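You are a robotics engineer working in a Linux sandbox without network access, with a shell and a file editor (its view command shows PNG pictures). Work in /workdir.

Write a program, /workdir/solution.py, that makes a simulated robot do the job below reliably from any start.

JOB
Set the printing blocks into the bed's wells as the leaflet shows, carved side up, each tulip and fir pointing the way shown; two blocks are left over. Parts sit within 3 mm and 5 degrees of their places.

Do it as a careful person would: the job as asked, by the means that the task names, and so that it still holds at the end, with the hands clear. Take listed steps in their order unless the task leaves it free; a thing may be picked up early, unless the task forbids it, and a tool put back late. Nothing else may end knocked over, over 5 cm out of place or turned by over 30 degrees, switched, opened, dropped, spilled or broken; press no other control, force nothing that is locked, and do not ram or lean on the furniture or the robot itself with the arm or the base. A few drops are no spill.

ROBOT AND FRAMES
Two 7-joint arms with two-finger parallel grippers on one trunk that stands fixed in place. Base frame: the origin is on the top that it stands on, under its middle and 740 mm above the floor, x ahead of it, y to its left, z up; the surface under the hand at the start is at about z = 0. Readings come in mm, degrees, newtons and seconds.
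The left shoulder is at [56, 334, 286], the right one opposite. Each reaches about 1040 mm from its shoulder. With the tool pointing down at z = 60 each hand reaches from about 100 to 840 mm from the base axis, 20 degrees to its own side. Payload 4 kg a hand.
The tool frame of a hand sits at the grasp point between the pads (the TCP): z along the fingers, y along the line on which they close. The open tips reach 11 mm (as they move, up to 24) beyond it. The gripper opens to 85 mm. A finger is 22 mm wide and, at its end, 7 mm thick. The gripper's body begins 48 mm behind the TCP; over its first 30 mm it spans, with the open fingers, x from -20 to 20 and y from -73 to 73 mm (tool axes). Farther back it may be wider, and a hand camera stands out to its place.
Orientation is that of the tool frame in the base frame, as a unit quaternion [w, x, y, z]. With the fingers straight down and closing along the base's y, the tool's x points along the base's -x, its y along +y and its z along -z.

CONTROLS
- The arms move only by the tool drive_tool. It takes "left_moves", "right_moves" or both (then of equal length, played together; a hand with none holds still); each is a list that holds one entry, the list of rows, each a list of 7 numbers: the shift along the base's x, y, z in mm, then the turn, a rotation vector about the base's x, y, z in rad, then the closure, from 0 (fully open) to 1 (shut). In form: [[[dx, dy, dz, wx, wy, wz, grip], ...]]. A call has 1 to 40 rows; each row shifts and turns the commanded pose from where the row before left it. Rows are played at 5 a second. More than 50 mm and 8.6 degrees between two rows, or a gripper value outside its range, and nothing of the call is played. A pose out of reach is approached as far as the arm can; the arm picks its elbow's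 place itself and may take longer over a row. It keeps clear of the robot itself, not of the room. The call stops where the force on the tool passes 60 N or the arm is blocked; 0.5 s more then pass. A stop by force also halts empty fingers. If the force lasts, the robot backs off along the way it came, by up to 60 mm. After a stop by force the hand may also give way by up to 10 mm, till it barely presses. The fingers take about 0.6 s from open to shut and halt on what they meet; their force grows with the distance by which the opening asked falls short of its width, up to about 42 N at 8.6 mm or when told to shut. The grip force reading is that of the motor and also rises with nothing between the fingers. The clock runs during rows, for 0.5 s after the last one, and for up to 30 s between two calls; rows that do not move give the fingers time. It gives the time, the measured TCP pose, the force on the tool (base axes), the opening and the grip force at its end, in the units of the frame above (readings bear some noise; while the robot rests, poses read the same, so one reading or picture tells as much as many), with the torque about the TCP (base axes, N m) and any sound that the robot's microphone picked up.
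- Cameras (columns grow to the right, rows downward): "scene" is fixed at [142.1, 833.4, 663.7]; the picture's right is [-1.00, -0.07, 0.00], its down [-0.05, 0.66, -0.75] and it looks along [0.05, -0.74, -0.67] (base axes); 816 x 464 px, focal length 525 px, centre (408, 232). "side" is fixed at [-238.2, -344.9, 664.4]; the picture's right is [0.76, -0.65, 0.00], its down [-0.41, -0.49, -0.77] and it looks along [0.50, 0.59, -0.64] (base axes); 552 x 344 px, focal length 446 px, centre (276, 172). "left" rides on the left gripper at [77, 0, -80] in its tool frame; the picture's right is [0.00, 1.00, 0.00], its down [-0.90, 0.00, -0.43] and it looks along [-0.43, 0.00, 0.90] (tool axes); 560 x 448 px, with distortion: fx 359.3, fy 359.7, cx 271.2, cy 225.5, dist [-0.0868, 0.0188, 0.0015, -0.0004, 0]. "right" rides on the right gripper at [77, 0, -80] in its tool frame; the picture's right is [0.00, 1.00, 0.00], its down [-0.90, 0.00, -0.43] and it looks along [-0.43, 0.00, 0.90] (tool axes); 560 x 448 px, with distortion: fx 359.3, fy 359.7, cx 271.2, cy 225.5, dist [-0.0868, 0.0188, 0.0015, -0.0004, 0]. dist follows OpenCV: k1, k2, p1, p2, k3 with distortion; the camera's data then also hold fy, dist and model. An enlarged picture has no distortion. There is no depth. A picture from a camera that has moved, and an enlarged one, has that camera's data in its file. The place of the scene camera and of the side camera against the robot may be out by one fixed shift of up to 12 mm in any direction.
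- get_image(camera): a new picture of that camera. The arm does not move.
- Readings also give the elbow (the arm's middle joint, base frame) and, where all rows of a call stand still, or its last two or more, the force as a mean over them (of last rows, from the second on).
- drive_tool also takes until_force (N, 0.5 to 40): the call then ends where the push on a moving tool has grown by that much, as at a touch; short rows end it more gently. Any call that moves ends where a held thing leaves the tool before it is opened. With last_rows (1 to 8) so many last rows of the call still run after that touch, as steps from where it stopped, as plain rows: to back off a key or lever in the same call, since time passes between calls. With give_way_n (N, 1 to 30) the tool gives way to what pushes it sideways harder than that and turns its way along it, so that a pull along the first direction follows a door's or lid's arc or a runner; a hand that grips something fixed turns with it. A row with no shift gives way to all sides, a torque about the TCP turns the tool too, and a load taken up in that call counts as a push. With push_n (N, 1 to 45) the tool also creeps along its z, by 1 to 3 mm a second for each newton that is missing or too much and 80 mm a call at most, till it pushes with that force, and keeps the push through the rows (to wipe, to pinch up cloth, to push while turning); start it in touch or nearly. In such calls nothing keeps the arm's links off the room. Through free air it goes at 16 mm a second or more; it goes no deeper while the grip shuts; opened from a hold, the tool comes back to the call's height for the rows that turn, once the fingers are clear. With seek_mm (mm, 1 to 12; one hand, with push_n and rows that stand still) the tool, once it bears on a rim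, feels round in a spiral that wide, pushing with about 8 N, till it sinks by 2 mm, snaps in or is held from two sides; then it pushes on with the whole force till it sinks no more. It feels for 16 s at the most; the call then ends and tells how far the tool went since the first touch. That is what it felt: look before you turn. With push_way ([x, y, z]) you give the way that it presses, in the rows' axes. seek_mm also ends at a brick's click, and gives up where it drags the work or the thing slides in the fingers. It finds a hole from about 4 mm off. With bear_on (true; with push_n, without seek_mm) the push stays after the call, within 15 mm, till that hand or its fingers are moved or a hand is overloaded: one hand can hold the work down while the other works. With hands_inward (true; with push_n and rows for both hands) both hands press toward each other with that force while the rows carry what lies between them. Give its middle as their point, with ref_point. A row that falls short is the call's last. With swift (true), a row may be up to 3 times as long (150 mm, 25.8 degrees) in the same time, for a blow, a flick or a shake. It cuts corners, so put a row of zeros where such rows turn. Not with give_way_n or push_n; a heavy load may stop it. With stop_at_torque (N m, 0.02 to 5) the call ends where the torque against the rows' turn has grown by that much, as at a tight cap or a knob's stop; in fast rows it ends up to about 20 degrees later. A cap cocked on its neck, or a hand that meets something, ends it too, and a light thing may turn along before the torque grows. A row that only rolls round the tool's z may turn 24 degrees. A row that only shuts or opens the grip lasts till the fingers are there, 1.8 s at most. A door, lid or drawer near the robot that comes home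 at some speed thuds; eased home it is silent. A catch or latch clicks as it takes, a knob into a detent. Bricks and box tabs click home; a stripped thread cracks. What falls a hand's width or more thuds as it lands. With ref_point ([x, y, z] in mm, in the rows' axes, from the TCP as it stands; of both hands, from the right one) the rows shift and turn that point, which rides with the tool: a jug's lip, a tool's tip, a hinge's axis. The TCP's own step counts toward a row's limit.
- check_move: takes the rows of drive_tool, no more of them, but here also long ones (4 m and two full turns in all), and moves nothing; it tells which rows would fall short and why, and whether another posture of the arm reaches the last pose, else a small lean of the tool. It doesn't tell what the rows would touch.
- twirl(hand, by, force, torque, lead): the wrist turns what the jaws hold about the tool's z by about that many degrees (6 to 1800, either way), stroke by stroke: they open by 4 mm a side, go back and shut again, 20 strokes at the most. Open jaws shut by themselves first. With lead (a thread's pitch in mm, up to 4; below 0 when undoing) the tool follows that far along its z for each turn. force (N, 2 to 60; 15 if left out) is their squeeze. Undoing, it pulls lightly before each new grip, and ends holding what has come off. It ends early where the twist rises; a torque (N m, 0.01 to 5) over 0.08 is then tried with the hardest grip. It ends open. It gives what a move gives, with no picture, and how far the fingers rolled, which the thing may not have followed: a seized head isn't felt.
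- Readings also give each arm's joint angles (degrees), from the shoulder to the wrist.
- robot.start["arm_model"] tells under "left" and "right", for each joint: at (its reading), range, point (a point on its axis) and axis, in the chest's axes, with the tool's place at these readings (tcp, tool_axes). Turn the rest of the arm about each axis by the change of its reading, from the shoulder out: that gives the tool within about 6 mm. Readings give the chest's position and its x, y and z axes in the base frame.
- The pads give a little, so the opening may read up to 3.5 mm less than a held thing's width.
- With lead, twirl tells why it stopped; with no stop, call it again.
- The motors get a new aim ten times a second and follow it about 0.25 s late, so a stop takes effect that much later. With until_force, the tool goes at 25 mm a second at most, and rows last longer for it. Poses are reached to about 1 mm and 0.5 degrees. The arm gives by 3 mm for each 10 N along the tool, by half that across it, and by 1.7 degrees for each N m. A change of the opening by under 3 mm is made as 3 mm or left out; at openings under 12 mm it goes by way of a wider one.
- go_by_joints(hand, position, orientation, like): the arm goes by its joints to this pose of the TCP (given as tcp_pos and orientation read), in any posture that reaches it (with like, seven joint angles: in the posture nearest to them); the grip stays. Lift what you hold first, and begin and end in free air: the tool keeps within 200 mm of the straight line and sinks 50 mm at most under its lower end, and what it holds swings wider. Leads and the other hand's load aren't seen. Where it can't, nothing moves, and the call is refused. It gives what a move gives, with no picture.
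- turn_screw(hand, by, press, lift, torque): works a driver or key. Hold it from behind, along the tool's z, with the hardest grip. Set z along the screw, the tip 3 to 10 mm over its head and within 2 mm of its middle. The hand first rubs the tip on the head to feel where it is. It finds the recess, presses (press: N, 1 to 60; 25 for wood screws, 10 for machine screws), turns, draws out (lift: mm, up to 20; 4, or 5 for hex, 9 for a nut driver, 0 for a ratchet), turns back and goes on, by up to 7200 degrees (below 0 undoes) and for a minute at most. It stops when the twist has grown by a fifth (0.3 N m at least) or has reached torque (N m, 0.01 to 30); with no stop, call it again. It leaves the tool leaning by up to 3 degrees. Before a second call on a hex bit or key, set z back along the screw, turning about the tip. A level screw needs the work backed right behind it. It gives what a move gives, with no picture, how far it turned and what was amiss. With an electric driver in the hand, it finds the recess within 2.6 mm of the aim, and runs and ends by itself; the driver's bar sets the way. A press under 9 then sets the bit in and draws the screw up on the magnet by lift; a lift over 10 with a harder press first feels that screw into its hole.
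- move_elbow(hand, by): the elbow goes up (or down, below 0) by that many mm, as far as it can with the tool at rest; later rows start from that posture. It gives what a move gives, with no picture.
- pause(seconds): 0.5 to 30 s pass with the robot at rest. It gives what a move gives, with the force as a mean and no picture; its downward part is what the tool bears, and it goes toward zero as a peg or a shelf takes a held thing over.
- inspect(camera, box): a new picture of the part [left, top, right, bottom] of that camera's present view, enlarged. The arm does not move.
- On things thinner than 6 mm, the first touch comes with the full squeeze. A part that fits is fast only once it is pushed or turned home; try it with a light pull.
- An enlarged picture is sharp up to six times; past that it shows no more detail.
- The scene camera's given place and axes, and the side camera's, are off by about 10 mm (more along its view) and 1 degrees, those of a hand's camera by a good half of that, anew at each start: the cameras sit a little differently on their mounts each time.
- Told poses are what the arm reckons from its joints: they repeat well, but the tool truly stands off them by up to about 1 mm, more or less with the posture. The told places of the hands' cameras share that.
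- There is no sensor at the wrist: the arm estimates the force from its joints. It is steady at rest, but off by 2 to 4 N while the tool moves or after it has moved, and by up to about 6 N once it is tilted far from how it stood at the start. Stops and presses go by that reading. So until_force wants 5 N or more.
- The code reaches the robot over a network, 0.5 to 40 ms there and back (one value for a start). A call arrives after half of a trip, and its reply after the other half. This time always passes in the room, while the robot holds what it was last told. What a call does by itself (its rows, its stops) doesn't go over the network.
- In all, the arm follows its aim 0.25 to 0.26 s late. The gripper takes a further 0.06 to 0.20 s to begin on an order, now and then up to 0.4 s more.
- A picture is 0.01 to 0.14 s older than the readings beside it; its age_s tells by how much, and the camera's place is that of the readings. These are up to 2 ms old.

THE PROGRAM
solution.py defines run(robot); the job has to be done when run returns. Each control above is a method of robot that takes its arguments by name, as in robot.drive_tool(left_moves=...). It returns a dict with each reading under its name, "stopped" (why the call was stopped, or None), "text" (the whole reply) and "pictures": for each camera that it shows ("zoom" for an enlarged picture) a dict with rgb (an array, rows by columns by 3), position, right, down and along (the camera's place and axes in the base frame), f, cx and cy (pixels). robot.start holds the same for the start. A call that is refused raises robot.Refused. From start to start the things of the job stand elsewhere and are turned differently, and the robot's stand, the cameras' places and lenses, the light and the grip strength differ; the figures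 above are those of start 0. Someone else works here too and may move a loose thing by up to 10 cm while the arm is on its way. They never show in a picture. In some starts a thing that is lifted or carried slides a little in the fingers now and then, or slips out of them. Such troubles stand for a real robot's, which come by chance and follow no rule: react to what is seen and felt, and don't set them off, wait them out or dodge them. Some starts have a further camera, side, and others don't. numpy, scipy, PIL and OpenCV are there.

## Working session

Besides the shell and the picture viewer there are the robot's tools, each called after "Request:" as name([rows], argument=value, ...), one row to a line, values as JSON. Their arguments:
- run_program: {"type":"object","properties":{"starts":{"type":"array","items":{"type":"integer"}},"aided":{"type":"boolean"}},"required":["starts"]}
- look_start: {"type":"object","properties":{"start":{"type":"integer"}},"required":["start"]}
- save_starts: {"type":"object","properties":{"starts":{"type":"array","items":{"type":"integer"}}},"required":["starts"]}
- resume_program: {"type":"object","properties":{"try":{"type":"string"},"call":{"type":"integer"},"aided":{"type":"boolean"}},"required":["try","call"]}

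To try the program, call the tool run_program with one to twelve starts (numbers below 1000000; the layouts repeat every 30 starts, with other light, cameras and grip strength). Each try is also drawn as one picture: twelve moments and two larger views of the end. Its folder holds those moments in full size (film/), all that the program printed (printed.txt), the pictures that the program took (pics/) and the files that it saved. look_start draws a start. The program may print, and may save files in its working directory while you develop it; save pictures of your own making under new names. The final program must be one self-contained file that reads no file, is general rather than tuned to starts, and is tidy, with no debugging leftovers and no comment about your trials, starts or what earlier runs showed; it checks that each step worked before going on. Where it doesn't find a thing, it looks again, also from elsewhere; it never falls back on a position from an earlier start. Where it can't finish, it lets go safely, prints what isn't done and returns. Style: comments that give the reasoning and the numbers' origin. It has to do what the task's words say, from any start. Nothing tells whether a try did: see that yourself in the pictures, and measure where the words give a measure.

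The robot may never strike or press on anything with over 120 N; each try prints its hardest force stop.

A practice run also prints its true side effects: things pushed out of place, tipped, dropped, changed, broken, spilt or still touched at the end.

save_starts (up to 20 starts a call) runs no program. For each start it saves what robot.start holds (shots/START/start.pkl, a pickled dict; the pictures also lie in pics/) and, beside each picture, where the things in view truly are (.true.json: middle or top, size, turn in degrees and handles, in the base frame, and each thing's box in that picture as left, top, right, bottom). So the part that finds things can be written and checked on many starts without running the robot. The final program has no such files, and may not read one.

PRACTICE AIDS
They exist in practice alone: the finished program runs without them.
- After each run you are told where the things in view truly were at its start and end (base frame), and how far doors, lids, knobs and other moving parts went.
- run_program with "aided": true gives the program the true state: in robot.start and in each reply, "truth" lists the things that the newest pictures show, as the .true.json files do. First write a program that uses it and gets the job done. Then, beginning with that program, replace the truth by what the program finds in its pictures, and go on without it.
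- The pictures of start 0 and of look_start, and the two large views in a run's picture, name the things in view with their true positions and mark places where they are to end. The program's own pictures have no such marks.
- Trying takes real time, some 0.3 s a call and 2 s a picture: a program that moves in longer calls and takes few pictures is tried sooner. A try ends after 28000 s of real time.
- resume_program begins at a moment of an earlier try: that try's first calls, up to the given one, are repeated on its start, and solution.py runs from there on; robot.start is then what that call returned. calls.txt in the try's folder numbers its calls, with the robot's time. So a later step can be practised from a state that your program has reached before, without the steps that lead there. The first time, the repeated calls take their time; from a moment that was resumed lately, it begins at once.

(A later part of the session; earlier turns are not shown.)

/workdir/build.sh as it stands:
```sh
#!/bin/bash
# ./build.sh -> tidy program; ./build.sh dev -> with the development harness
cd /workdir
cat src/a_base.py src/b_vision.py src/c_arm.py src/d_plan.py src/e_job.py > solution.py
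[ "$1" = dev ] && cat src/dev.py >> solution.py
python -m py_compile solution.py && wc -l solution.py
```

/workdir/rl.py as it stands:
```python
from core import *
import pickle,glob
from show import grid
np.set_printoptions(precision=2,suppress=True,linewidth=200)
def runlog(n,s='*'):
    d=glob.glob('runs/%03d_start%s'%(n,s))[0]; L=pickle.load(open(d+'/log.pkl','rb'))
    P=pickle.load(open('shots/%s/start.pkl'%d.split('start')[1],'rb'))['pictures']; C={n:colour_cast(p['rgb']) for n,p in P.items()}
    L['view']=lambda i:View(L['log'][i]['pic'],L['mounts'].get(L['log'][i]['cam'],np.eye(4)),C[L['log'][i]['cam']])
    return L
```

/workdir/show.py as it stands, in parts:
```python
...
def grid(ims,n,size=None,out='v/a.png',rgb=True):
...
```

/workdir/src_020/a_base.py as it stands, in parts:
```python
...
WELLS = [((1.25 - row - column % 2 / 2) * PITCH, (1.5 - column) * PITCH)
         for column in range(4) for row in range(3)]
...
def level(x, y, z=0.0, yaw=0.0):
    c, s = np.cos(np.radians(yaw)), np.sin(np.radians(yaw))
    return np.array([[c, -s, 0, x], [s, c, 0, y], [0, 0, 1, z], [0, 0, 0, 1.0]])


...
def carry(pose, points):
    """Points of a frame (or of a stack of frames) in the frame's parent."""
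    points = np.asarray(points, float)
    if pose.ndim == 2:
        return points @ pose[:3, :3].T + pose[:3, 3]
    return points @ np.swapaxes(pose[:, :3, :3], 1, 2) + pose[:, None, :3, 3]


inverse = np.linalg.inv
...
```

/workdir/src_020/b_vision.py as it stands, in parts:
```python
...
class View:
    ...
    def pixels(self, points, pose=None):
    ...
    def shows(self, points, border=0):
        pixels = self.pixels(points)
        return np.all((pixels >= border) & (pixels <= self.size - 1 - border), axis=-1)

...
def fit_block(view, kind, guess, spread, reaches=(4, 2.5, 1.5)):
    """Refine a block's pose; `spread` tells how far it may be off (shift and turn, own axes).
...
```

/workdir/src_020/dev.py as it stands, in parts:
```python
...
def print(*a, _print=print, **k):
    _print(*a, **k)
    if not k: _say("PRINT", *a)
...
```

```bash
cd /workdir; ls runs/022_start246; cat runs/022_start246/printed.txt; grep -v "pic[0-9]" runs/022_start246/dev.txt | cut -c1-210 | tail -90
```

```text
calls.txt
dev.txt
film
film.png
log.pkl
pics
printed.txt
solution.py
Looking for the tulip block, as it slipped out of the fingers.
The tulip for well 9 has to wait: a block that can't be grasped lies over the well.
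The tulip for well 9 has to wait: a block that can't be grasped lies over the well.
The tulip for well 9 has to wait: a block that can't be grasped lies over the well.
Not done: wells [9] (counted down the columns from the left).
sim 323 s, real 527 s, calls 233, pics 52
 251.3   #183 drive left 4  [ 375.1 -144.1   89.8] q [ 51  48 -10  76   8  57 -63] F [ 0  0 -1] w 38.0  
 257.0   #185 drive left 26  [345.9  65.2  89.6] q [  4  44 -59 114  50  52  90] F [-1  0  0] w 38.0  
 257.0 measure_held change [ 0.4 -0.7  1.4  0.1  0.2  0. ] share 0.96
 257.0 fit_bed count 62 moved (0.0 1.0 0.0 y-0.0 t0.0)
 258.8   #187 drive left 3 {'until_force': 20} [346.5  66.3  59.8] q [  7  47 -55 115  54  49  87] F [-1 -1 -1] w 38.0  
 260.1   #188 drive left 3 {'until_force': 20} [346.2  65.3  45.3] q [  8  49 -53 115  56  47  86] F [-2  3 11] w 38.0  
 261.4   #189 drive left 1  [345.9  65.4  45.1] q [  8  49 -53 115  56  47  86] F [ 0 -1  0] w 46.0  
 262.8   #190 drive left 4  [346.5  64.5 111.7] q [  3  43 -61 112  46  55  93] F [0 0 0] w 46.0  
 262.8 sits_in 9 True share 1.00 err [ 0.  -0.4  1.   0.4  1.2 -0.4]
 262.8 notice t(277.7 138.6 20.0 y85.7 t0.0) | known 5 hints [('f', 508, 90), ('f', 509, 90)]
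 262.8 plan_for well 10 rosette cost 45 right from (119.7 253.4 -0.0 y-76.1 t0.0) to (290.6 65.7 12.0 y-90.1 t0.0) st [  82.  523.   35. -158.   12.   -0.] open 56
 265.9   #192 move_ left 0  [346.4  64.3 111.3] q [ 29  28 -19 113  14  41 124] F [-1  1 -1] w 46.0  
 271.7   #194 drive left 22  [367.4 842.2 188.6] q [-49  41  14  70  -5  65 136] F [-1  0 -1] w 46.0  
 277.2   #195 drive left 21  [-442.3  858.3  181.8] q [-120   58   30   40  -15   73  140] F [ 1 -1  0] w 46.0  
 282.7   #197 drive right 25  [123.8 235.4 102.6] q [ 106   45   42   91  -47   50 -122] F [ 1  2 -1] w 55.9  
 282.7 notice f(225.1 368.1 -0.0 y26.3 t0.0) r(120.3 253.7 0.0 y104.0 t0.0) | known 5 hints [('f', 508, 90), ('f', 509, 90)]
 286.2   #199 drive right 4 {'until_force': 12} [121.1 249.9  34.8] q [ 103   52   37   91  -52   43 -118] F [0 2 0] w 55.9  
 287.3   #200 drive right 1  [121.3 250.6  35.5] q [ 103   52   37   91  -52   44 -118] F [-1  2  0] w 38.0  
 288.6   #201 drive right 4  [121.4 250.3  91.6] q [ 105   47   41   89  -47   50 -123] F [-1  1 -2] w 38.0  
 291.0   #203 drive right 8  [290.3  62.2  91.9] q [ 84  36  43 114 -52  41 -98] F [0 2 0] w 38.0  
 291.0 measure_held change [ 0.3  0.3 -2.4 -0.1  0.1 -0. ] share 0.97
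 291.0 fit_bed count 33 moved (0.3 0.3 0.0 y0.0 t0.0)
 292.7   #205 drive right 3 {'until_force': 20} [291.   63.5  65.4] q [ 82  39  39 115 -57  38 -94] F [0 2 0] w 38.0  
 294.0   #206 drive right 3 {'until_force': 20} [290.6  63.   50.7] q [ 80  40  37 116 -60  36 -91] F [ 0  0 12] w 38.0  
 295.9   #207 drive right 1  [290.7  63.   50.6] q [ 80  40  37 116 -60  35 -91] F [2 2 2] w 46.0  
 297.2   #208 drive right 4  [289.9  48.5 115.8] q [  85   32   45  115  -48   42 -100] F [ 0  0 -1] w 46.0  
 297.2 sits_in 10 True share 1.00 err [ 0.2  0.1  0.3 -0.9  0.2  0. ]
 297.2 notice t(278.1 138.2 20.0 y85.9 t0.0) | known 4 hints [('f', 508, 90), ('f', 509, 90)]
 297.2 plan_for well 11 fir cost 20 right from (225.1 368.1 -0.0 y26.3 t0.0) to (234.6 65.7 12.0 y-0.1 t0.0) st [  73.  667.   35. -137.   12.    0.] open 56
 300.5   #211 drive right 10  [233.7 352.5 102.5] q [  85   61   37   51  -43   70 -117] F [0 2 0] w 55.9  
 300.5 notice f(224.8 368.4 0.1 y26.8 t0.0) l(297.6 329.7 0.0 y5.0 t0.0) l(297.7 402.4 0.0 y0.0 t0.0) | known 4 hints [('f', 508, 90), ('f', 509, 90)]
 303.9   #213 drive right 4 {'until_force': 12} [225.7 364.7  35.6] q [  85   67   36   51  -47   65 -115] F [0 2 0] w 55.9  
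 305.4   #214 drive right 1  [225.7 364.7  35.6] q [  85   67   36   51  -47   65 -115] F [0 2 0] w 38.0  
 306.7   #215 drive right 4  [226.3 364.4  91.6] q [  85   63   36   48  -44   70 -118] F [1 2 0] w 38.0  
 309.1   #217 drive right 9  [234.4  62.1  91.9] q [  91   32   42  120  -54   35 -102] F [ 0  2 -1] w 38.0  
 309.1 measure_held change [ 0.3 -0.4  1.   0.  -0.1  0. ] share 0.97
 309.1 fit_bed count 17 moved (0.3 0.2 0.0 y0.0 t0.0)
 310.8   #219 drive right 3 {'until_force': 20} [234.6  63.1  61.9] q [ 88  36  37 121 -59  32 -96] F [1 2 0] w 38.0  
 312.1   #220 drive right 3 {'until_force': 20} [234.7  62.4  47. ] q [ 86  38  34 122 -64  29 -93] F [0 0 8] w 38.0  
 314.0   #221 drive right 1  [234.6  62.1  47. ] q [ 86  37  34 122 -64  29 -93] F [0 2 0] w 46.0  
 315.3   #222 drive right 4  [233.5  47.3 112.1] q [  93   29   44  121  -49   36 -105] F [-1  2  0] w 46.0  
 315.3 sits_in 11 True share 0.99 err [ 0.4 -0.2  0.4  0.4 -0.1 -0.4]
 315.3 identify lozenge share 0.82 (297.4 330.0 0.0 y0.0 t0.0)
 315.3 notice  | known 3 hints [('f', 508, 90), ('f', 509, 90)]
 317.9   #225 drive right 9  [269.9 219.5 204.4] q [  88   63   46   33  -18  107 -122] F [2 0 0] w 84.7  
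 317.9 look_at [308.6 151.9  12. ] d300
 317.9 sits_in 0 True share 0.96 err [ 0.2 -0.1  0.9  0.4  0.6 -0.2]
 317.9 sits_in 1 True share 0.98 err [ 0.3 -0.1  0.2  0.3  0.7 -0.1]
 317.9 sits_in 2 True share 1.00 err [-0.4 -0.2  0.   0.5 -1.1  0. ]
 317.9 sits_in 3 True share 0.95 err [-0.  -0.3  1.1  0.9 -0.1  0.1]
 317.9 sits_in 4 True share 0.95 err [-0.1  0.1  0.1 -0.5 -0.4  0. ]
 317.9 sits_in 5 True share 0.94 err [ 0.3  0.1 -1.  -0.5  0.9 -0.6]
 317.9 sits_in 6 True share 0.98 err [ 0.2  0.2  0.5 -0.4  0.5 -0.4]
 317.9 sits_in 7 True share 1.00 err [-0.   0.1  0.2 -0.5 -0.2 -0.5]
 317.9 sits_in 9 True share 0.97 err [-0.2 -0.1  0.7  0.1 -0.1 -0.4]
 317.9 sits_in 10 True share 0.98 err [ 0.2  0.1 -0.6 -0.4  0.5 -0.1]
 317.9 sits_in 11 True share 0.97 err [ 0.2 -0.1  0.1 -0.2  0.6 -0.5]
 317.9 plan_for TROUBLE a block that can't be grasped lies over the well
 317.9 PRINT The tulip for well 9 has to wait: a block that can't be grasped lies over the well.
 320.1   #227 move_ right 0  [270.  219.6 204.8] q [  84   60   28   33   -4  105 -127] F [3 0 0] w 84.7  
 321.2   #229 drive right 3  [269.5 218.5 203.7] q [  85   60   28   34   -4  105 -127] F [3 0 0] w 84.7  
 321.2 look_at [308.6 151.9  12. ] d300
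 321.2 sits_in 0 True share 0.98 err [ 0.1 -0.   0.9  0.2  0.5 -0.3]
 321.2 sits_in 1 True share 0.94 err [ 0.2 -0.   0.  -0.1  0.5 -0.1]
 321.2 sits_in 2 True share 1.00 err [-0.3 -0.3  0.2  0.7 -0.7 -0.1]
 321.2 sits_in 3 True share 0.96 err [-0.  -0.2  1.4  0.6  0.1  0.1]
 321.2 sits_in 4 True share 0.91 err [-0.2  0.  -0.3 -0.2 -0.4 -0.1]
 321.2 sits_in 5 True share 0.96 err [ 0.2  0.2 -0.8 -0.6  0.6 -0.5]
 321.2 sits_in 6 True share 1.00 err [ 0.3  0.2  0.5 -0.2  0.5 -0.4]
 321.2 sits_in 7 True share 1.00 err [-0.1  0.1  0.2 -0.2 -0.2 -0.3]
 321.2 sits_in 9 True share 0.99 err [-0.1 -0.1  0.7  0.   0.  -0.4]
 321.2 sits_in 10 True share 0.98 err [ 0.1  0.1 -0.6 -0.3  0.4 -0.2]
 321.2 sits_in 11 True share 0.97 err [ 0.1  0.   0.4 -0.1  0.3 -0.5]
 321.2 plan_for TROUBLE a block that can't be grasped lies over the well
 321.2 PRINT The tulip for well 9 has to wait: a block that can't be grasped lies over the well.
 323.1   #232 drive right 3  [268.9 219.3 203.3] q [  84   61   28   33   -4  106 -127] F [3 0 0] w 84.7  
 323.1 look_at [308.6 151.9  12. ] d300
 323.1 sits_in 0 True share 1.00 err [ 0.2 -0.1  1.4  0.4  0.6 -0.2]
 323.1 sits_in 1 True share 0.98 err [ 0.3 -0.1  0.3  0.2  0.9 -0.1]
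 323.1 sits_in 2 True share 1.00 err [-0.4 -0.2  0.5  0.5 -1.1 -0. ]
 323.1 sits_in 3 True share 0.96 err [-0.  -0.3  1.8  0.9 -0.1 -0.1]
 323.1 sits_in 4 True share 0.95 err [-0.1  0.1  0.4 -0.6 -0.4 -0.1]
 323.1 sits_in 5 True share 0.94 err [ 0.2  0.1 -0.9 -0.6  1.  -0.5]
 323.1 sits_in 6 True share 0.98 err [ 0.4  0.2  0.9 -0.2  0.7 -0.4]
 323.1 sits_in 7 True share 1.00 err [-0.1  0.2  0.2 -0.5  0.  -0.4]
 323.1 sits_in 9 True share 0.96 err [-0.3 -0.1  1.2  0.2 -0.  -0.6]
 323.1 sits_in 10 True share 0.96 err [ 0.2  0.  -0.3 -0.4  0.7 -0.2]
 323.1 sits_in 11 True share 0.97 err [ 0.1 -0.1  0.4  0.1  0.7 -0.6]
 323.1 PRINT Not done: wells [9] (counted down the columns from the left).
 323.1 PRINT sim 323 s, real 527 s, calls 233, pics 52
```

```bash
cd /workdir; cat runs/022_start125/printed.txt; grep -n "plan_for well 8" runs/022_start125/dev.txt | cut -c1-200; awk '/plan_for well 8/{f=1} f' runs/022_start125/dev.txt | cut -c1-200 | grep -v "CHECK" | awk '/plan_for well 9/{exit} 1' | tail -22; grep "sits_in 8" runs/022_start125/dev.txt; grep calibrate runs/022_start125/dev.txt
```

```text
Trying another way, as the right arm found no way.
Trying another way, as the right arm found no way.
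Trying another way, as the right arm found no way.
Trying another way, as the right arm found no way.
Trying another way, as the right arm found no way.
Trying another way, as the right arm found no way.
Trying another way, as the right arm found no way.
Trying another way, as the right arm found no way.
Trying another way, as the right arm found no way.
Trying another way, as the right arm found no way.
Looking for the rosette block, as it slipped out of the fingers.
All twelve blocks sit in their wells.
sim 368 s, real 636 s, calls 268, pics 52
212: 188.3 plan_for well 8 tulip cost 31 right from (172.5 401.3 -0.0 y8.4 t0.0) to (263.4 21.9 12.0 y90.1 t0.0) st [ 79. 660.  35.  19. -15.  -0.] open 56
220: 188.3 plan_for well 8 tulip cost 46 right from (172.5 401.3 -0.0 y8.4 t0.0) to (263.4 21.9 12.0 y90.1 t0.0) st [  80.  676.   35. -161.   12.    0.] open 56
224: 188.3 plan_for well 8 tulip cost 48 right from (172.5 401.3 -0.0 y8.4 t0.0) to (263.4 21.9 12.0 y90.1 t0.0) st [ 77. 610.  36.  21. -25.  -0.] open 56
232: 188.3 plan_for well 8 tulip cost 48 right from (172.5 401.3 -0.0 y8.4 t0.0) to (263.4 21.9 12.0 y90.1 t0.0) st [ 76. 564.  36.  23. -35.  -0.] open 56
245: 188.3 plan_for well 8 tulip cost 56 right from (172.5 401.3 -0.0 y8.4 t0.0) to (150.0 150.0 0.0 y60.0 t0.0) st [ 80. 705.  28.  18.  -6.  -0.] open 56
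249: 188.3 plan_for well 8 tulip cost 63 right from (172.5 401.3 -0.0 y8.4 t0.0) to (150.4 149.7 0.8 y60.0 t2.5) st [  76.  575.   31. -158.   32.    0.] open 56
258: 199.6 plan_for well 8 tulip cost 65 right from (172.5 401.3 -0.0 y8.4 t0.0) to (150.0 150.0 0.0 y60.0 t0.0) st [  77.  605.   32. -159.   26.    0.] open 56
266: 199.6 plan_for well 8 tulip cost 69 right from (172.5 401.3 -0.0 y8.4 t0.0) to (150.0 150.0 0.0 y60.0 t0.0) st [  78.  637.   32. -160.   19.    0.] open 56
274: 220.8 plan_for well 8 tulip cost 80 left from (172.5 401.3 -0.0 y8.4 t0.0) to (300.0 390.0 0.0 y30.0 t0.0) st [ 20. 270.  32. -12.  26.  -0.] open 56
291: 245.4 plan_for well 8 tulip cost 10 left from (300.3 390.8 0.0 y30.0 t0.0) to (263.6 20.8 12.0 y89.9 t0.0) st [ 14. 248.  33.  16.  -0.  -0.] open 56
 245.4 identify lozenge share 0.83 (296.9 227.7 0.0 y0.0 t0.0)
 245.4 notice t(300.3 390.8 0.0 y30.0 t0.0) r(152.4 246.2 -0.0 y46.4 t0.0) l(296.9 227.7 0.0 y0.0 t0.0) | known 6 hints []
 245.4 plan_for well 8 tulip cost 10 left from (300.3 390.8 0.0 y30.0 t0.0) to (263.6 20.8 12.0 y89.9 t0.0) st [ 14. 248.  33.  16.  -0.  -0.] open 56
 247.5   #191 drive left 6  [301.1 390.1 103.5] q [-27  15 -15 138   9  27 -26] F [ 1  1 -1] w 56.0  
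 247.5   #192 pic36 left
 247.5 notice t(299.8 390.1 0.0 y30.3 t0.0) l(297.1 227.0 0.0 y5.0 t0.0) | known 6 hints []
 251.1   #193 drive left 4 {'until_force': 12} [298.6 391.   33.3] q [-18  29  -4 143  16   8 -32] F [0 0 1] w 56.0  
 252.2   #194 drive left 1  [299.6 391.1  33.5] q [-18  29  -5 143  16   9 -32] F [1 0 0] w 38.0  
 253.6   #195 drive left 4  [299.  391.   89.4] q [-26  18 -15 139  12  24 -28] F [ 0 -1 -2] w 38.0  
 257.7   #197 drive right 16  [ 313.5 -503.   113.9] q [ -4  27  46 123 -28  50   7] F [-1  0  0] w 56.0  
 260.7   #199 drive left 12  [263.9  20.4  89.4] q [  59   27    4  119   -4   34 -142] F [ 2 -1 -1] w 38.0  
 260.7   #200 pic37 left
 260.7 measure_held change [ 0.4  0.  -1.  -0.  -0.  -0.1] share 0.98
 260.7 fit_bed count 12 moved (-0.2 0.8 0.0 y-0.0 t0.0)
 262.4   #201 drive left 3 {'until_force': 20} [263.8  21.8  62.4] q [  59   31    4  120   -4   29 -142] F [1 1 2] w 38.0  
 263.8   #202 drive left 3 {'until_force': 20} [263.6  22.2  48. ] q [  59   33    4  121   -5   26 -141] F [-2  5 12] w 38.0  
 265.7   #203 drive left 1  [263.6  21.9  47.9] q [  59   33    4  121   -5   26 -141] F [-1  0  0] w 46.0  
 267.0   #204 drive left 4  [264.   20.8 113.5] q [  60   24    6  118   -4   38 -142] F [ 1 -1 -1] w 46.0  
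 267.0   #205 pic38 left
 267.0 sits_in 8 True share 0.83 err [ 0.4 -0.1 -1.7  0.2  1.6  0.1]
 267.0 identify fir share 0.72 (203.9 -165.7 0.0 y93.2 t0.0)
 267.0 notice f(203.9 -165.7 0.0 y93.2 t0.0) | known 5 hints []
 267.0 sits_in 8 True share 0.83 err [ 0.4 -0.1 -1.7  0.2  1.6  0.1]
 366.1 sits_in 8 True share 0.96 err [ 1.1  0.4 -0.1 -1.3  3.7 -0.2]
  11.8 calibrate left bed (305.6 48.7 0.0 y-0.1 t0.0) mount [1.85, -2.76, 2.89, -0.57, -0.01, -0.24]
  32.2 calibrate right bed (305.4 49.9 0.0 y0.1 t0.0) mount [3.24, -1.83, -1.18, -0.45, 0.08, -0.78]
```

```bash
cd /workdir; cat runs/022_start199/printed.txt; grep -E "calibrate|measure_held|fit_bed|sits_in.*False|PRINT|push_n" runs/022_start199/dev.txt | cut -c1-220 | head -80
```

```text
Looking for the rosette block, as it is not seen sitting in its well.
Trying another way, as the block did not go into its well.
Looking for the tulip block, as it is not seen sitting in its well.
Looking for the fir block, as it is not seen sitting in its well.
All twelve blocks sit in their wells.
sim 471 s, real 842 s, calls 345, pics 86
  11.6 fit_bed count 1253 moved (0.9 4.5 0.0 y0.4 t0.0)
  11.6 calibrate left bed (391.5 -244.1 0.0 y44.9 t0.0) mount [2.44, 2.07, -4.33, 0.14, 0.53, 0.44]
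  31.8 fit_bed count 1061 moved (-4.2 -0.2 0.0 y0.4 t0.0)
  31.8 calibrate right bed (390.7 -243.2 0.0 y45.3 t0.0) mount [3.28, -0.08, -0.16, -0.01, 0.29, -0.21]
  53.8 measure_held change [ 0.8 -0.3  0.6 -0.  -0.1  0.1] share 1.00
  53.8 fit_bed count 35 moved (-0.0 -1.2 0.0 y0.0 t0.0)
  57.2 sits_in 0 False share 0.10 err [ 0.1  0.   0.7  0.  -0.4  0.8]
  60.2   #44 drive right 12 {'push_n': 12} [ 381.  -135.2   49.8] q [ 32  33   1 119  -1  28 -75] F [ 0 -1 10] w 38.0  
  60.2 sits_in 0 False share 0.20 err [ 0.   0.2  0.9 -0.6  0.1 -0.2]
  64.0   #46 drive right 3 {'push_n': 10, 'seek_mm': 4} [ 381.  -135.3   44.4] q [ 39  34   6 120   2  26 -81] F [1 0 0] w 38.0 STOP row 3 (right hand): it sank and bears again, or is held from two side [-0.1, -0.2, -5.5
  77.6 measure_held change [ 0.8 -0.7  0.1  0.   0.1 -0. ] share 1.00
  77.6 fit_bed count 109 moved (0.3 -1.3 0.0 y-0.1 t0.0)
  95.3 measure_held change [-0.5 -0.8 -0.   0.   0.   0.1] share 0.96
  95.3 fit_bed count 95 moved (-1.0 -0.8 0.0 y-0.0 t0.0)
 112.5 measure_held change [ 0.7 -0.4  0.8  0.1 -0.1  0.3] share 0.91
 112.5 fit_bed count 88 moved (-1.1 -0.7 0.0 y-0.0 t0.0)
 130.7 measure_held change [ 0.1 -0.8  0.7 -0.1  0.1  0.2] share 0.95
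 130.7 fit_bed count 14 moved (0.0 -1.0 0.0 y0.0 t0.0)
 133.9 sits_in 4 False share 0.31 err [ 0.2 -0.   1.1  0.3  1.9 -0.3]
 137.0   #104 drive right 12 {'push_n': 12} [ 363.  -232.5   52.6] q [-10  35 -38 129  46  29  71] F [ 1 -4 10] w 38.0  
 137.0 sits_in 4 False share 0.05 err [ 0.  -0.1  0.6  0.3 -0.1  0.1]
 143.1   #106 drive right 3 {'push_n': 10, 'seek_mm': 4} [ 361.2 -235.5   44.8] q [ -9  36 -36 129  47  29  70] F [ 1 -2  1] w 38.0 STOP row 3 (right hand): it sank and bears again, or is held from two side [-1.9, -3.0, 
 157.5 measure_held change [-0.8  0.   1.   0.1  0.   0.2] share 1.00
 157.5 fit_bed count 17 moved (-0.1 -0.9 0.0 y-0.0 t0.0)
 174.6 measure_held change [-0.8 -0.1  1.2  0.1  0.   0.2] share 0.97
 174.6 fit_bed count 0 moved (0.1 -0.1 0.0 y0.0 t0.0)
 177.9 sits_in 6 False share 0.10 err [ 0.2 -0.   0.3  0.1  0.4 -0.1]
 180.9   #136 drive right 12 {'push_n': 12} [ 462.9 -213.3   52.6] q [-10  43 -39 110  41  41  82] F [-4 -2 13] w 38.0  
 180.9 sits_in 6 False share 0.18 err [-0.3  0.  -0.5 -0.1 -0.5  0.1]
 187.2   #138 drive right 3 {'push_n': 10, 'seek_mm': 4} [ 461.1 -216.    45.9] q [-11  45 -39 108  39  44  83] F [2 2 1] w 38.0 STOP row 3 (right hand): it sank and bears again, or is held from two side [-1.5, -2.7, -6.
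 189.8 sits_in 6 False share 0.88 err [-1.3 -0.2  2.6  0.9 -2.   0.3]
 189.8 PRINT Looking for the rosette block, as it is not seen sitting in its well.
 207.2 measure_held change [ 0.6  1.2 -5.7 -0.3  0.2 -0. ] share 1.00
 207.2 fit_bed count 82 moved (-0.3 -1.5 0.0 y-0.1 t0.0)
 210.1 sits_in 6 False share 0.36 err [ 0.3 -0.   1.5  0.6  0.8  0.5]
 213.2   #161 drive right 12 {'push_n': 12} [ 464.3 -218.4   53.9] q [ 15  36  -1 111   1  32 -61] F [ 1 -4 10] w 38.0  
 213.2 sits_in 6 False share 0.36 err [ 0.3 -0.2  0.1  0.8  0.9  0.2]
 230.0   #163 drive right 3 {'push_n': 10, 'seek_mm': 4} [ 462.6 -218.9   54.7] q [ 11  36  -3 111  -2  33 -56] F [2 6 8] w 38.0  [-1.5, -0.5, 0.9]
 230.0 sits_in 6 False share 0.30 err [ 0.1 -0.1  0.8  0.4 -0.1 -0.1]
 231.2 PRINT Trying another way, as the block did not go into its well.
 248.5 measure_held change [ 0.8 -0.5 -0.  -0.1 -0.   0.2] share 1.00
 248.5 fit_bed count 94 moved (-0.0 -1.6 0.0 y-0.1 t0.0)
 267.7 measure_held change [-0.8  0.5 -0.  -0.1  0.   0.1] share 0.98
 267.7 fit_bed count 35 moved (-1.0 -0.3 0.0 y-0.0 t0.0)
 304.6 measure_held change [ 3.5  0.7  1.6 -0.  -2.   0.3] share 0.84
 304.6 fit_bed count 7 moved (0.0 -1.0 0.0 y0.0 t0.0)
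 307.9 sits_in 8 False share 0.00 err [ 0. -0.  0.  0.  0. -0.]
 311.2   #226 drive right 12 {'push_n': 12} [ 381.  -291.3   54. ] q [ -2  31 -27 136  74  28  44] F [-2 -2 14] w 38.0  
 311.2 sits_in 8 False share 0.05 err [ 0.   0.1 -0.9 -0.2  0.2  0.1]
 315.0   #228 drive right 3 {'push_n': 10, 'seek_mm': 4} [ 378.7 -292.3   46.4] q [ -1  33 -27 135  72  29  45] F [ 1 -2  0] w 38.0 STOP row 3 (right hand): it sank and bears again, or is held from two side [-2.4, -1.2, 
 317.2 sits_in 8 False share 0.34 err [ 0.   0.5 -0.6 -1.8  0.2  0.3]
 317.2 PRINT Looking for the tulip block, as it is not seen sitting in its well.
 334.9 measure_held change [-0.5  0.7 -2.8 -0.1 -0.  -0.1] share 0.82
 334.9 fit_bed count 7 moved (0.0 -0.9 0.0 y0.0 t0.0)
 337.9 sits_in 8 False share 0.25 err [ 0.1  0.5  0.2 -1.8  0.2  0.6]
 341.0   #252 drive right 12 {'push_n': 12} [ 381.4 -292.7   59.9] q [  0  28  -9 128  11  24 118] F [ 0 -3 11] w 38.0  
 341.0 sits_in 8 False share 0.07 err [-0.   0.2  0.7 -0.8 -0.1 -0.6]
 345.8   #254 drive right 3 {'push_n': 10, 'seek_mm': 4} [ 378.9 -291.2   52.3] q [ -2  30 -10 128  10  24 118] F [ 1 -2  1] w 38.0 STOP row 3 (right hand): it sank and bears again, or is held from two side [-2.4, 1.5, -
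 360.1 measure_held change [ 0.8 -0.1  1.7  0.  -0.  -0. ] share 0.89
 360.1 fit_bed count 23 moved (-0.0 -1.0 0.0 y-0.1 t0.0)
 363.4 sits_in 9 False share 0.12 err [ 0.   0.  -0.  -0.2 -1.1  0.5]
 366.4   #271 drive right 12 {'push_n': 12} [ 482.5 -272.1   52.1] q [  0  37 -10 110  11  34 117] F [-1  0 13] w 38.0  
 366.4 sits_in 9 False share 0.03 err [-0.2  0.1  0.3 -0.2 -0.7  0.3]
 372.8   #273 drive right 3 {'push_n': 10, 'seek_mm': 4} [ 480.1 -273.8   44.8] q [  2  38  -9 110  13  34 115] F [1 0 0] w 38.0 STOP row 3 (right hand): it sank and bears again, or is held from two side [-2.6, -1.9, -7.
 375.1 sits_in 9 False share 0.77 err [0.2 0.2 3.1 0.7 1.  0.4]
 375.1 PRINT Looking for the fir block, as it is not seen sitting in its well.
 392.6 measure_held change [-0.7  1.   0.7  0.  -0.1 -0. ] share 0.97
 392.6 fit_bed count 40 moved (0.2 -1.6 0.0 y-0.0 t0.0)
 420.9 measure_held change [ 0.5  0.3  1.2  0.   0.1 -0.2] share 1.00
 420.9 fit_bed count 18 moved (-0.0 -0.2 0.0 y0.0 t0.0)
 460.2 measure_held change [-0.3 -0.5  0.6 -0.   0.  -0.1] share 0.94
 460.2 fit_bed count 9 moved (0.1 0.1 0.0 y0.0 t0.0)
 463.3 sits_in 11 False share 0.92 err [-0.2 -0.3  6.7  0.   0.1 -0.1]
 466.3   #339 drive left 12 {'push_n': 12} [ 398.2 -350.    47. ] q [ 65  67  -4  42  10  57 -25] F [-1  1  9] w 38.0  
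 471.3 PRINT All twelve blocks sit in their wells.
 471.3 PRINT sim 471 s, real 842 s, calls 345, pics 86
```

```bash
cd /workdir; cat show.py; cat > t31.py <<'E'
from rl import *
import sys
L=runlog(22,125)
n=len(L['log'])
ims=[L['log'][i]['pic']['rgb'] for i in (37,38,n-1)]
im=np.hstack(ims)
cv2.imwrite('v/a.png',cv2.resize(im,None,fx=1.15,fy=1.15,interpolation=cv2.INTER_CUBIC)[...,::-1])
E
./build.sh && cp solution.py core.py; python t31.py; ls runs/022_start125 runs/022_start125/film
```

```text
import pickle,cv2,numpy as np,sys
def grid(ims,n,size=None,out='v/a.png',rgb=True):
    if size is None: size=(max(i.shape[1] for i in ims),max(i.shape[0] for i in ims))
    o=[]
    for i in ims:
        if i.ndim==2: i=np.dstack([i]*3)
        s=min(size[0]/i.shape[1],size[1]/i.shape[0])
        if abs(s-1)>1e-3: i=cv2.resize(i,None,fx=s,fy=s,interpolation=cv2.INTER_AREA if s<1 else cv2.INTER_CUBIC)
        c=np.zeros((size[1],size[0],3),np.uint8); i=i[:size[1],:size[0]]; c[:i.shape[0],:i.shape[1]]=i; o.append(c)
    while len(o)%n: o.append(o[0]*0)
    im=np.vstack([np.hstack(o[k:k+n]) for k in range(0,len(o),n)])
    cv2.imwrite(out,im[:,:,::-1] if rgb else im)
1915 solution.py
runs/022_start125:
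calls.txt
dev.txt
film
film.png
log.pkl
pics
printed.txt
solution.py

runs/022_start125/film:
00_0s.png
01_20s.png
02_48s.png
03_66s.png
04_84s.png
05_108s.png
06_129s.png
07_165s.png
08_198s.png
09_243s.png
10_314s.png
11_368s.pngTraceback (most recent call last):
  File "/workdir/t31.py", line 3, in <module>
    L=runlog(22,125)
  File "/workdir/rl.py", line 7, in runlog
    P=pickle.load(open('shots/%s/start.pkl'%d.split('start')[1],'rb'))['pictures']; C={n:colour_cast(p['rgb']) for n,p in P.items()}
                  ~~~~^^^^^^^^^^^^^^^^^^^^^^^^^^^^^^^^^^^^^^^^^^^^^^^
FileNotFoundError: [Errno 2] No such file or directory: 'shots/125/start.pkl'
```

View /workdir/v/a.png

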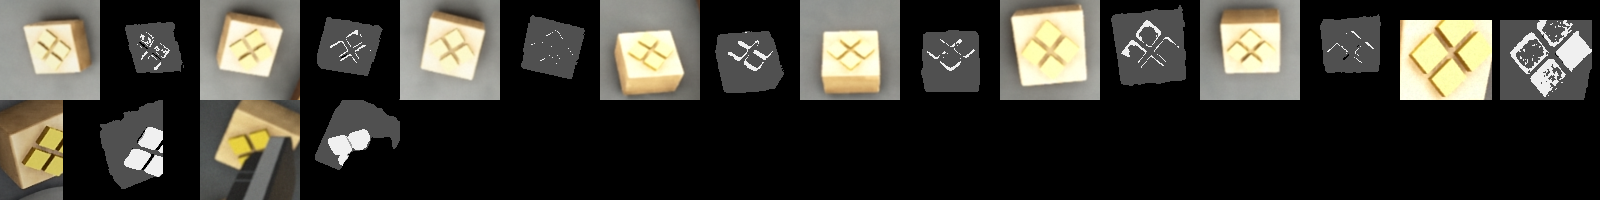

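Request:
save_starts(starts=[125,199,246,491])

```text
shots/125: start.pkl, pics/000_scene.true.json, pics/000_right.true.json, pics/000_left.true.json, pics/000_side.true.json
shots/199: start.pkl, pics/000_scene.true.json, pics/000_right.true.json, pics/000_left.true.json, pics/000_side.true.json
shots/246: start.pkl, pics/000_scene.true.json, pics/000_right.true.json, pics/000_left.true.json, pics/000_side.true.json
shots/491: start.pkl, pics/000_scene.true.json, pics/000_right.true.json, pics/000_left.true.json, pics/000_side.true.json
```

```bash
cd /workdir; python t31.py
```

```text
(no output)
```

View /workdir/v/a.png

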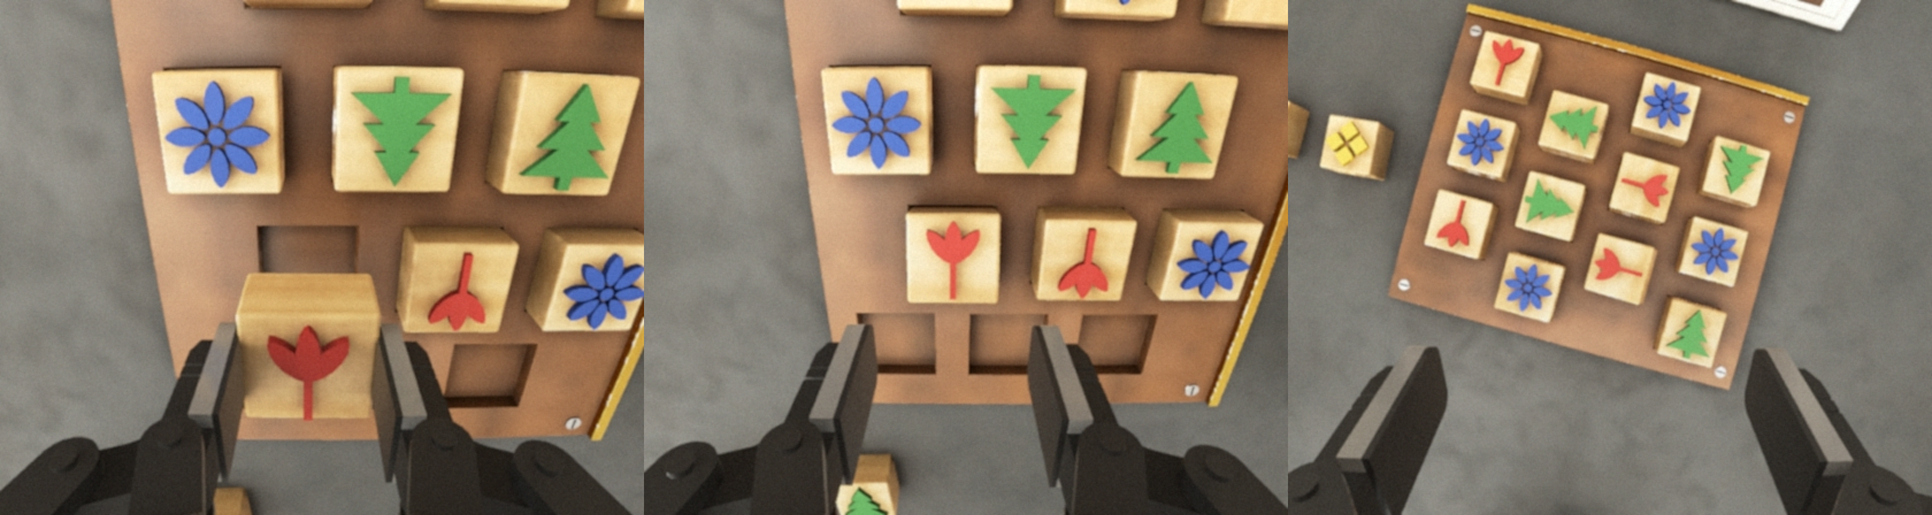

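```bash
cd /workdir; cat > t31.py <<'E'
from rl import *
import sys
L=runlog(22,125)
n=len(L['log'])
pat=[('tulip',0),('rosette',0),('tulip',180),('fir',90),('fir',270),('rosette',0),('rosette',0),('tulip',270),('tulip',90),('fir',180),('rosette',0),('fir',0)]
ims=[]
for i in (38,n-1):
    v=L['view'](i); bed=L['beds'][L['log'][i]['cam']]
    for w in (8,7):
        seat=bed@level(*WELLS[w],12,pat[w][1])
        for sp in ((.7,.7,3,2,2,2),(2,2,5,10,10,2)):
            s,p=fit_block(v,pat[w][0],seat,sp,(6,4,2.5,1.5)); e=inverse(seat)@p
            print(i,w,sp,'%.2f'%s,e[:3,3],Rotation.from_matrix(e[:3,:3]).as_rotvec(degrees=True))
    seat=bed@level(*WELLS[8],12,90)
    c=v.pixels(carry(seat,(0,0,20))).astype(int); h=70 if i==38 else 55
    im=cv2.resize(v.rgb[c[1]-h:c[1]+h,c[0]-h:c[0]+h],(700,700),interpolation=cv2.INTER_CUBIC)
    for z in (23,8):
        q=v.pixels(carry(seat,[(-19,-19,z),(19,-19,z),(19,19,z),(-19,19,z)]))
        cv2.polylines(im,[np.round((q+0.5-(c-h))*700/2/h).astype(np.int32)],True,(0,255,255),1)
    ims.append(im)
grid(ims,2)
E
python t31.py; cat runs/022_start125/calls.txt | tail -3; ls runs/022_start125/pics | tail -4
```

```text
38 8 (0.7, 0.7, 3, 2, 2, 2) 0.78 [ 0.42 -0.06 -1.78] [0.24 1.51 0.14]
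38 8 (2, 2, 5, 10, 10, 2) 0.89 [ 0.79 -0.1   2.18] [ 0.27  5.16 -0.05]
38 7 (0.7, 0.7, 3, 2, 2, 2) 1.00 [-0.15  0.18  0.59] [-0.29 -0.5  -0.34]
38 7 (2, 2, 5, 10, 10, 2) 1.00 [-0.22  0.3   0.66] [ 0.04 -0.41 -0.27]
51 8 (0.7, 0.7, 3, 2, 2, 2) 0.96 [ 1.04  0.42 -0.26] [-1.33  3.67 -0.21]
51 8 (2, 2, 5, 10, 10, 2) 0.93 [0.52 0.55 1.5 ] [-1.02  5.39 -0.03]
51 7 (0.7, 0.7, 3, 2, 2, 2) 0.98 [ 0.09 -0.25 -0.62] [ 1.08  0.27 -0.31]
51 7 (2, 2, 5, 10, 10, 2) 1.00 [0.3  0.03 0.04] [ 1.98 -0.28 -0.36]
266 366.1 s drive_tool
267 366.2 s get_image
268 367.5 s drive_tool
300_left.json
300_left.png
303_left.json
303_left.png
```

View /workdir/v/a.png

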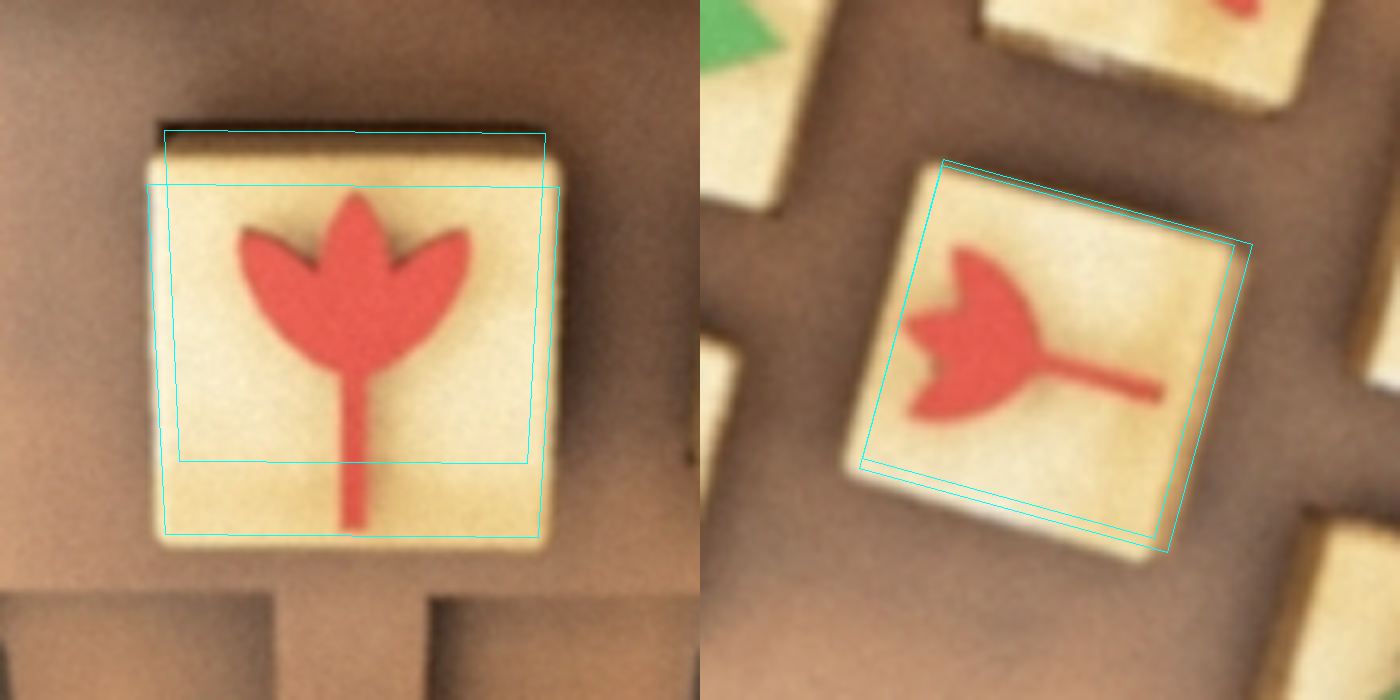

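```bash
cd /workdir; grep -B1 -E "measure_held" runs/022_start199/dev.txt | grep pic | awk '{print $3,$4}' | tr '\n' ' '; head -30 runs/022_start199/dev.txt | cut -c1-170; cat > t32.py <<'E'
from rl import *
import sys
L=runlog(22,int(sys.argv[1]))
ims=[]
for i in map(int,sys.argv[2:]):
    v=L['view'](i); bed=L['beds'][L['log'][i]['cam']]
    im=cv2.resize(v.rgb,None,fx=1.5,fy=1.5,interpolation=cv2.INTER_CUBIC)
    for x,y in WELLS:
        P=carry(bed,[(x+a*19.5,y+b*19.5,20) for a,b in ((-1,-1),(1,-1),(1,1),(-1,1))])
        if v.shows(P,-50).all(): cv2.polylines(im,[np.round((v.pixels(P)+0.5)*1.5).astype(np.int32)],True,(0,255,255),1)
    ims.append(im)
grid(ims,2)
E
```

```text
pic11 right pic16 right pic19 right pic22 right pic25 right pic30 right pic33 right pic40 right pic46 right pic49 right pic54 right pic61 right pic67 right pic74 right pic77 left pic82 left    0.0 find_leaflet (716.7 -266.0 0.0 y-20.0 t0.0) 0.13
   0.0 find_leaflet (557.0 -131.3 0.0 y44.0 t0.0) 0.95
   0.0 find_bed (390.0 -248.0 0.0 y46.0 t0.0)
   0.0 find_leaflet (557.0 -131.3 0.0 y44.0 t0.0) 0.95
   3.5   #2 drive left 8  [ 363.2 -182.1  196.4] q [65 44 12 61 -9 75 81] F [ 0 -1  1] w 85.2  
   3.5   #3 pic0 left
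   6.7   #5 drive left 13  [ 284.9 -160.6  182.4] q [ 89  26  30 108 -24  26  15] F [1 0 0] w 85.2  
   6.7   #6 pic1 left
   8.8   #8 drive left 6  [ 397.1 -284.2  193.2] q [ 72  52  29  50 -25  70  11] F [ 1 -1  2] w 85.2  
   8.8   #9 pic2 left
  11.6   #11 drive left 11  [ 384.7 -272.2  181.8] q [ 92  58  54  56 -23  68 -56] F [2 0 1] w 85.2  
  11.6   #12 pic3 left
  11.6 fit_bed count 1253 moved (0.9 4.5 0.0 y0.4 t0.0)
  11.6 calibrate left bed (391.5 -244.1 0.0 y44.9 t0.0) mount [2.44, 2.07, -4.33, 0.14, 0.53, 0.44]
  14.7   #13 move_ left 0  [ 385.  -272.4  181.4] q [ 80  52  20  55   8  66 -72] F [0 0 1] w 85.2  
  19.0   #15 drive left 18  [340.9 298.7 340.9] q [  74    8   50  101   18   89 -124] F [ 1 -1  0] w 85.2  
  23.6   #17 drive right 20  [ 367.1 -177.7  198.2] q [ 13  13 -15 114   4  53 -76] F [ 0 -1 -2] w 85.2  
  23.6   #18 pic4 right
  26.9   #20 drive right 13  [ 357.9 -200.7  195.5] q [  1  22 -31 107  12  67  -8] F [ 0 -1 -1] w 85.2  
  26.9   #21 pic5 right
  29.0   #23 drive right 7  [ 417.8 -311.5  198. ] q [-14  16 -21 111   7  54 -10] F [ 0  0 -1] w 85.2  
  29.0   #24 pic6 right
  31.8   #26 drive right 11  [ 421.4 -332.8  182.8] q [-63  23 -54 122  -9  37  80] F [2 0 0] w 85.2  
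  31.8   #27 pic7 right
  31.8 fit_bed count 1061 moved (-4.2 -0.2 0.0 y0.4 t0.0)
  31.8 calibrate right bed (390.7 -243.2 0.0 y45.3 t0.0) mount [3.28, -0.08, -0.16, -0.01, 0.29, -0.21]
  31.8 find_leaflet (559.4 -123.3 0.0 y43.3 t0.0) 1.28
  39.2   #29 drive right 28  [ 669.6 -189.8  226.7] q [  22   49   23   48  -17   86 -139] F [ 2 -1  0] w 85.2  
  39.2   #30 pic8 right
  39.2 look_at [ 668.4 -191.    57.2] d260
```

```bash
cd /workdir; python t32.py 199 4 7 25 33
```

```text
(no output)
```

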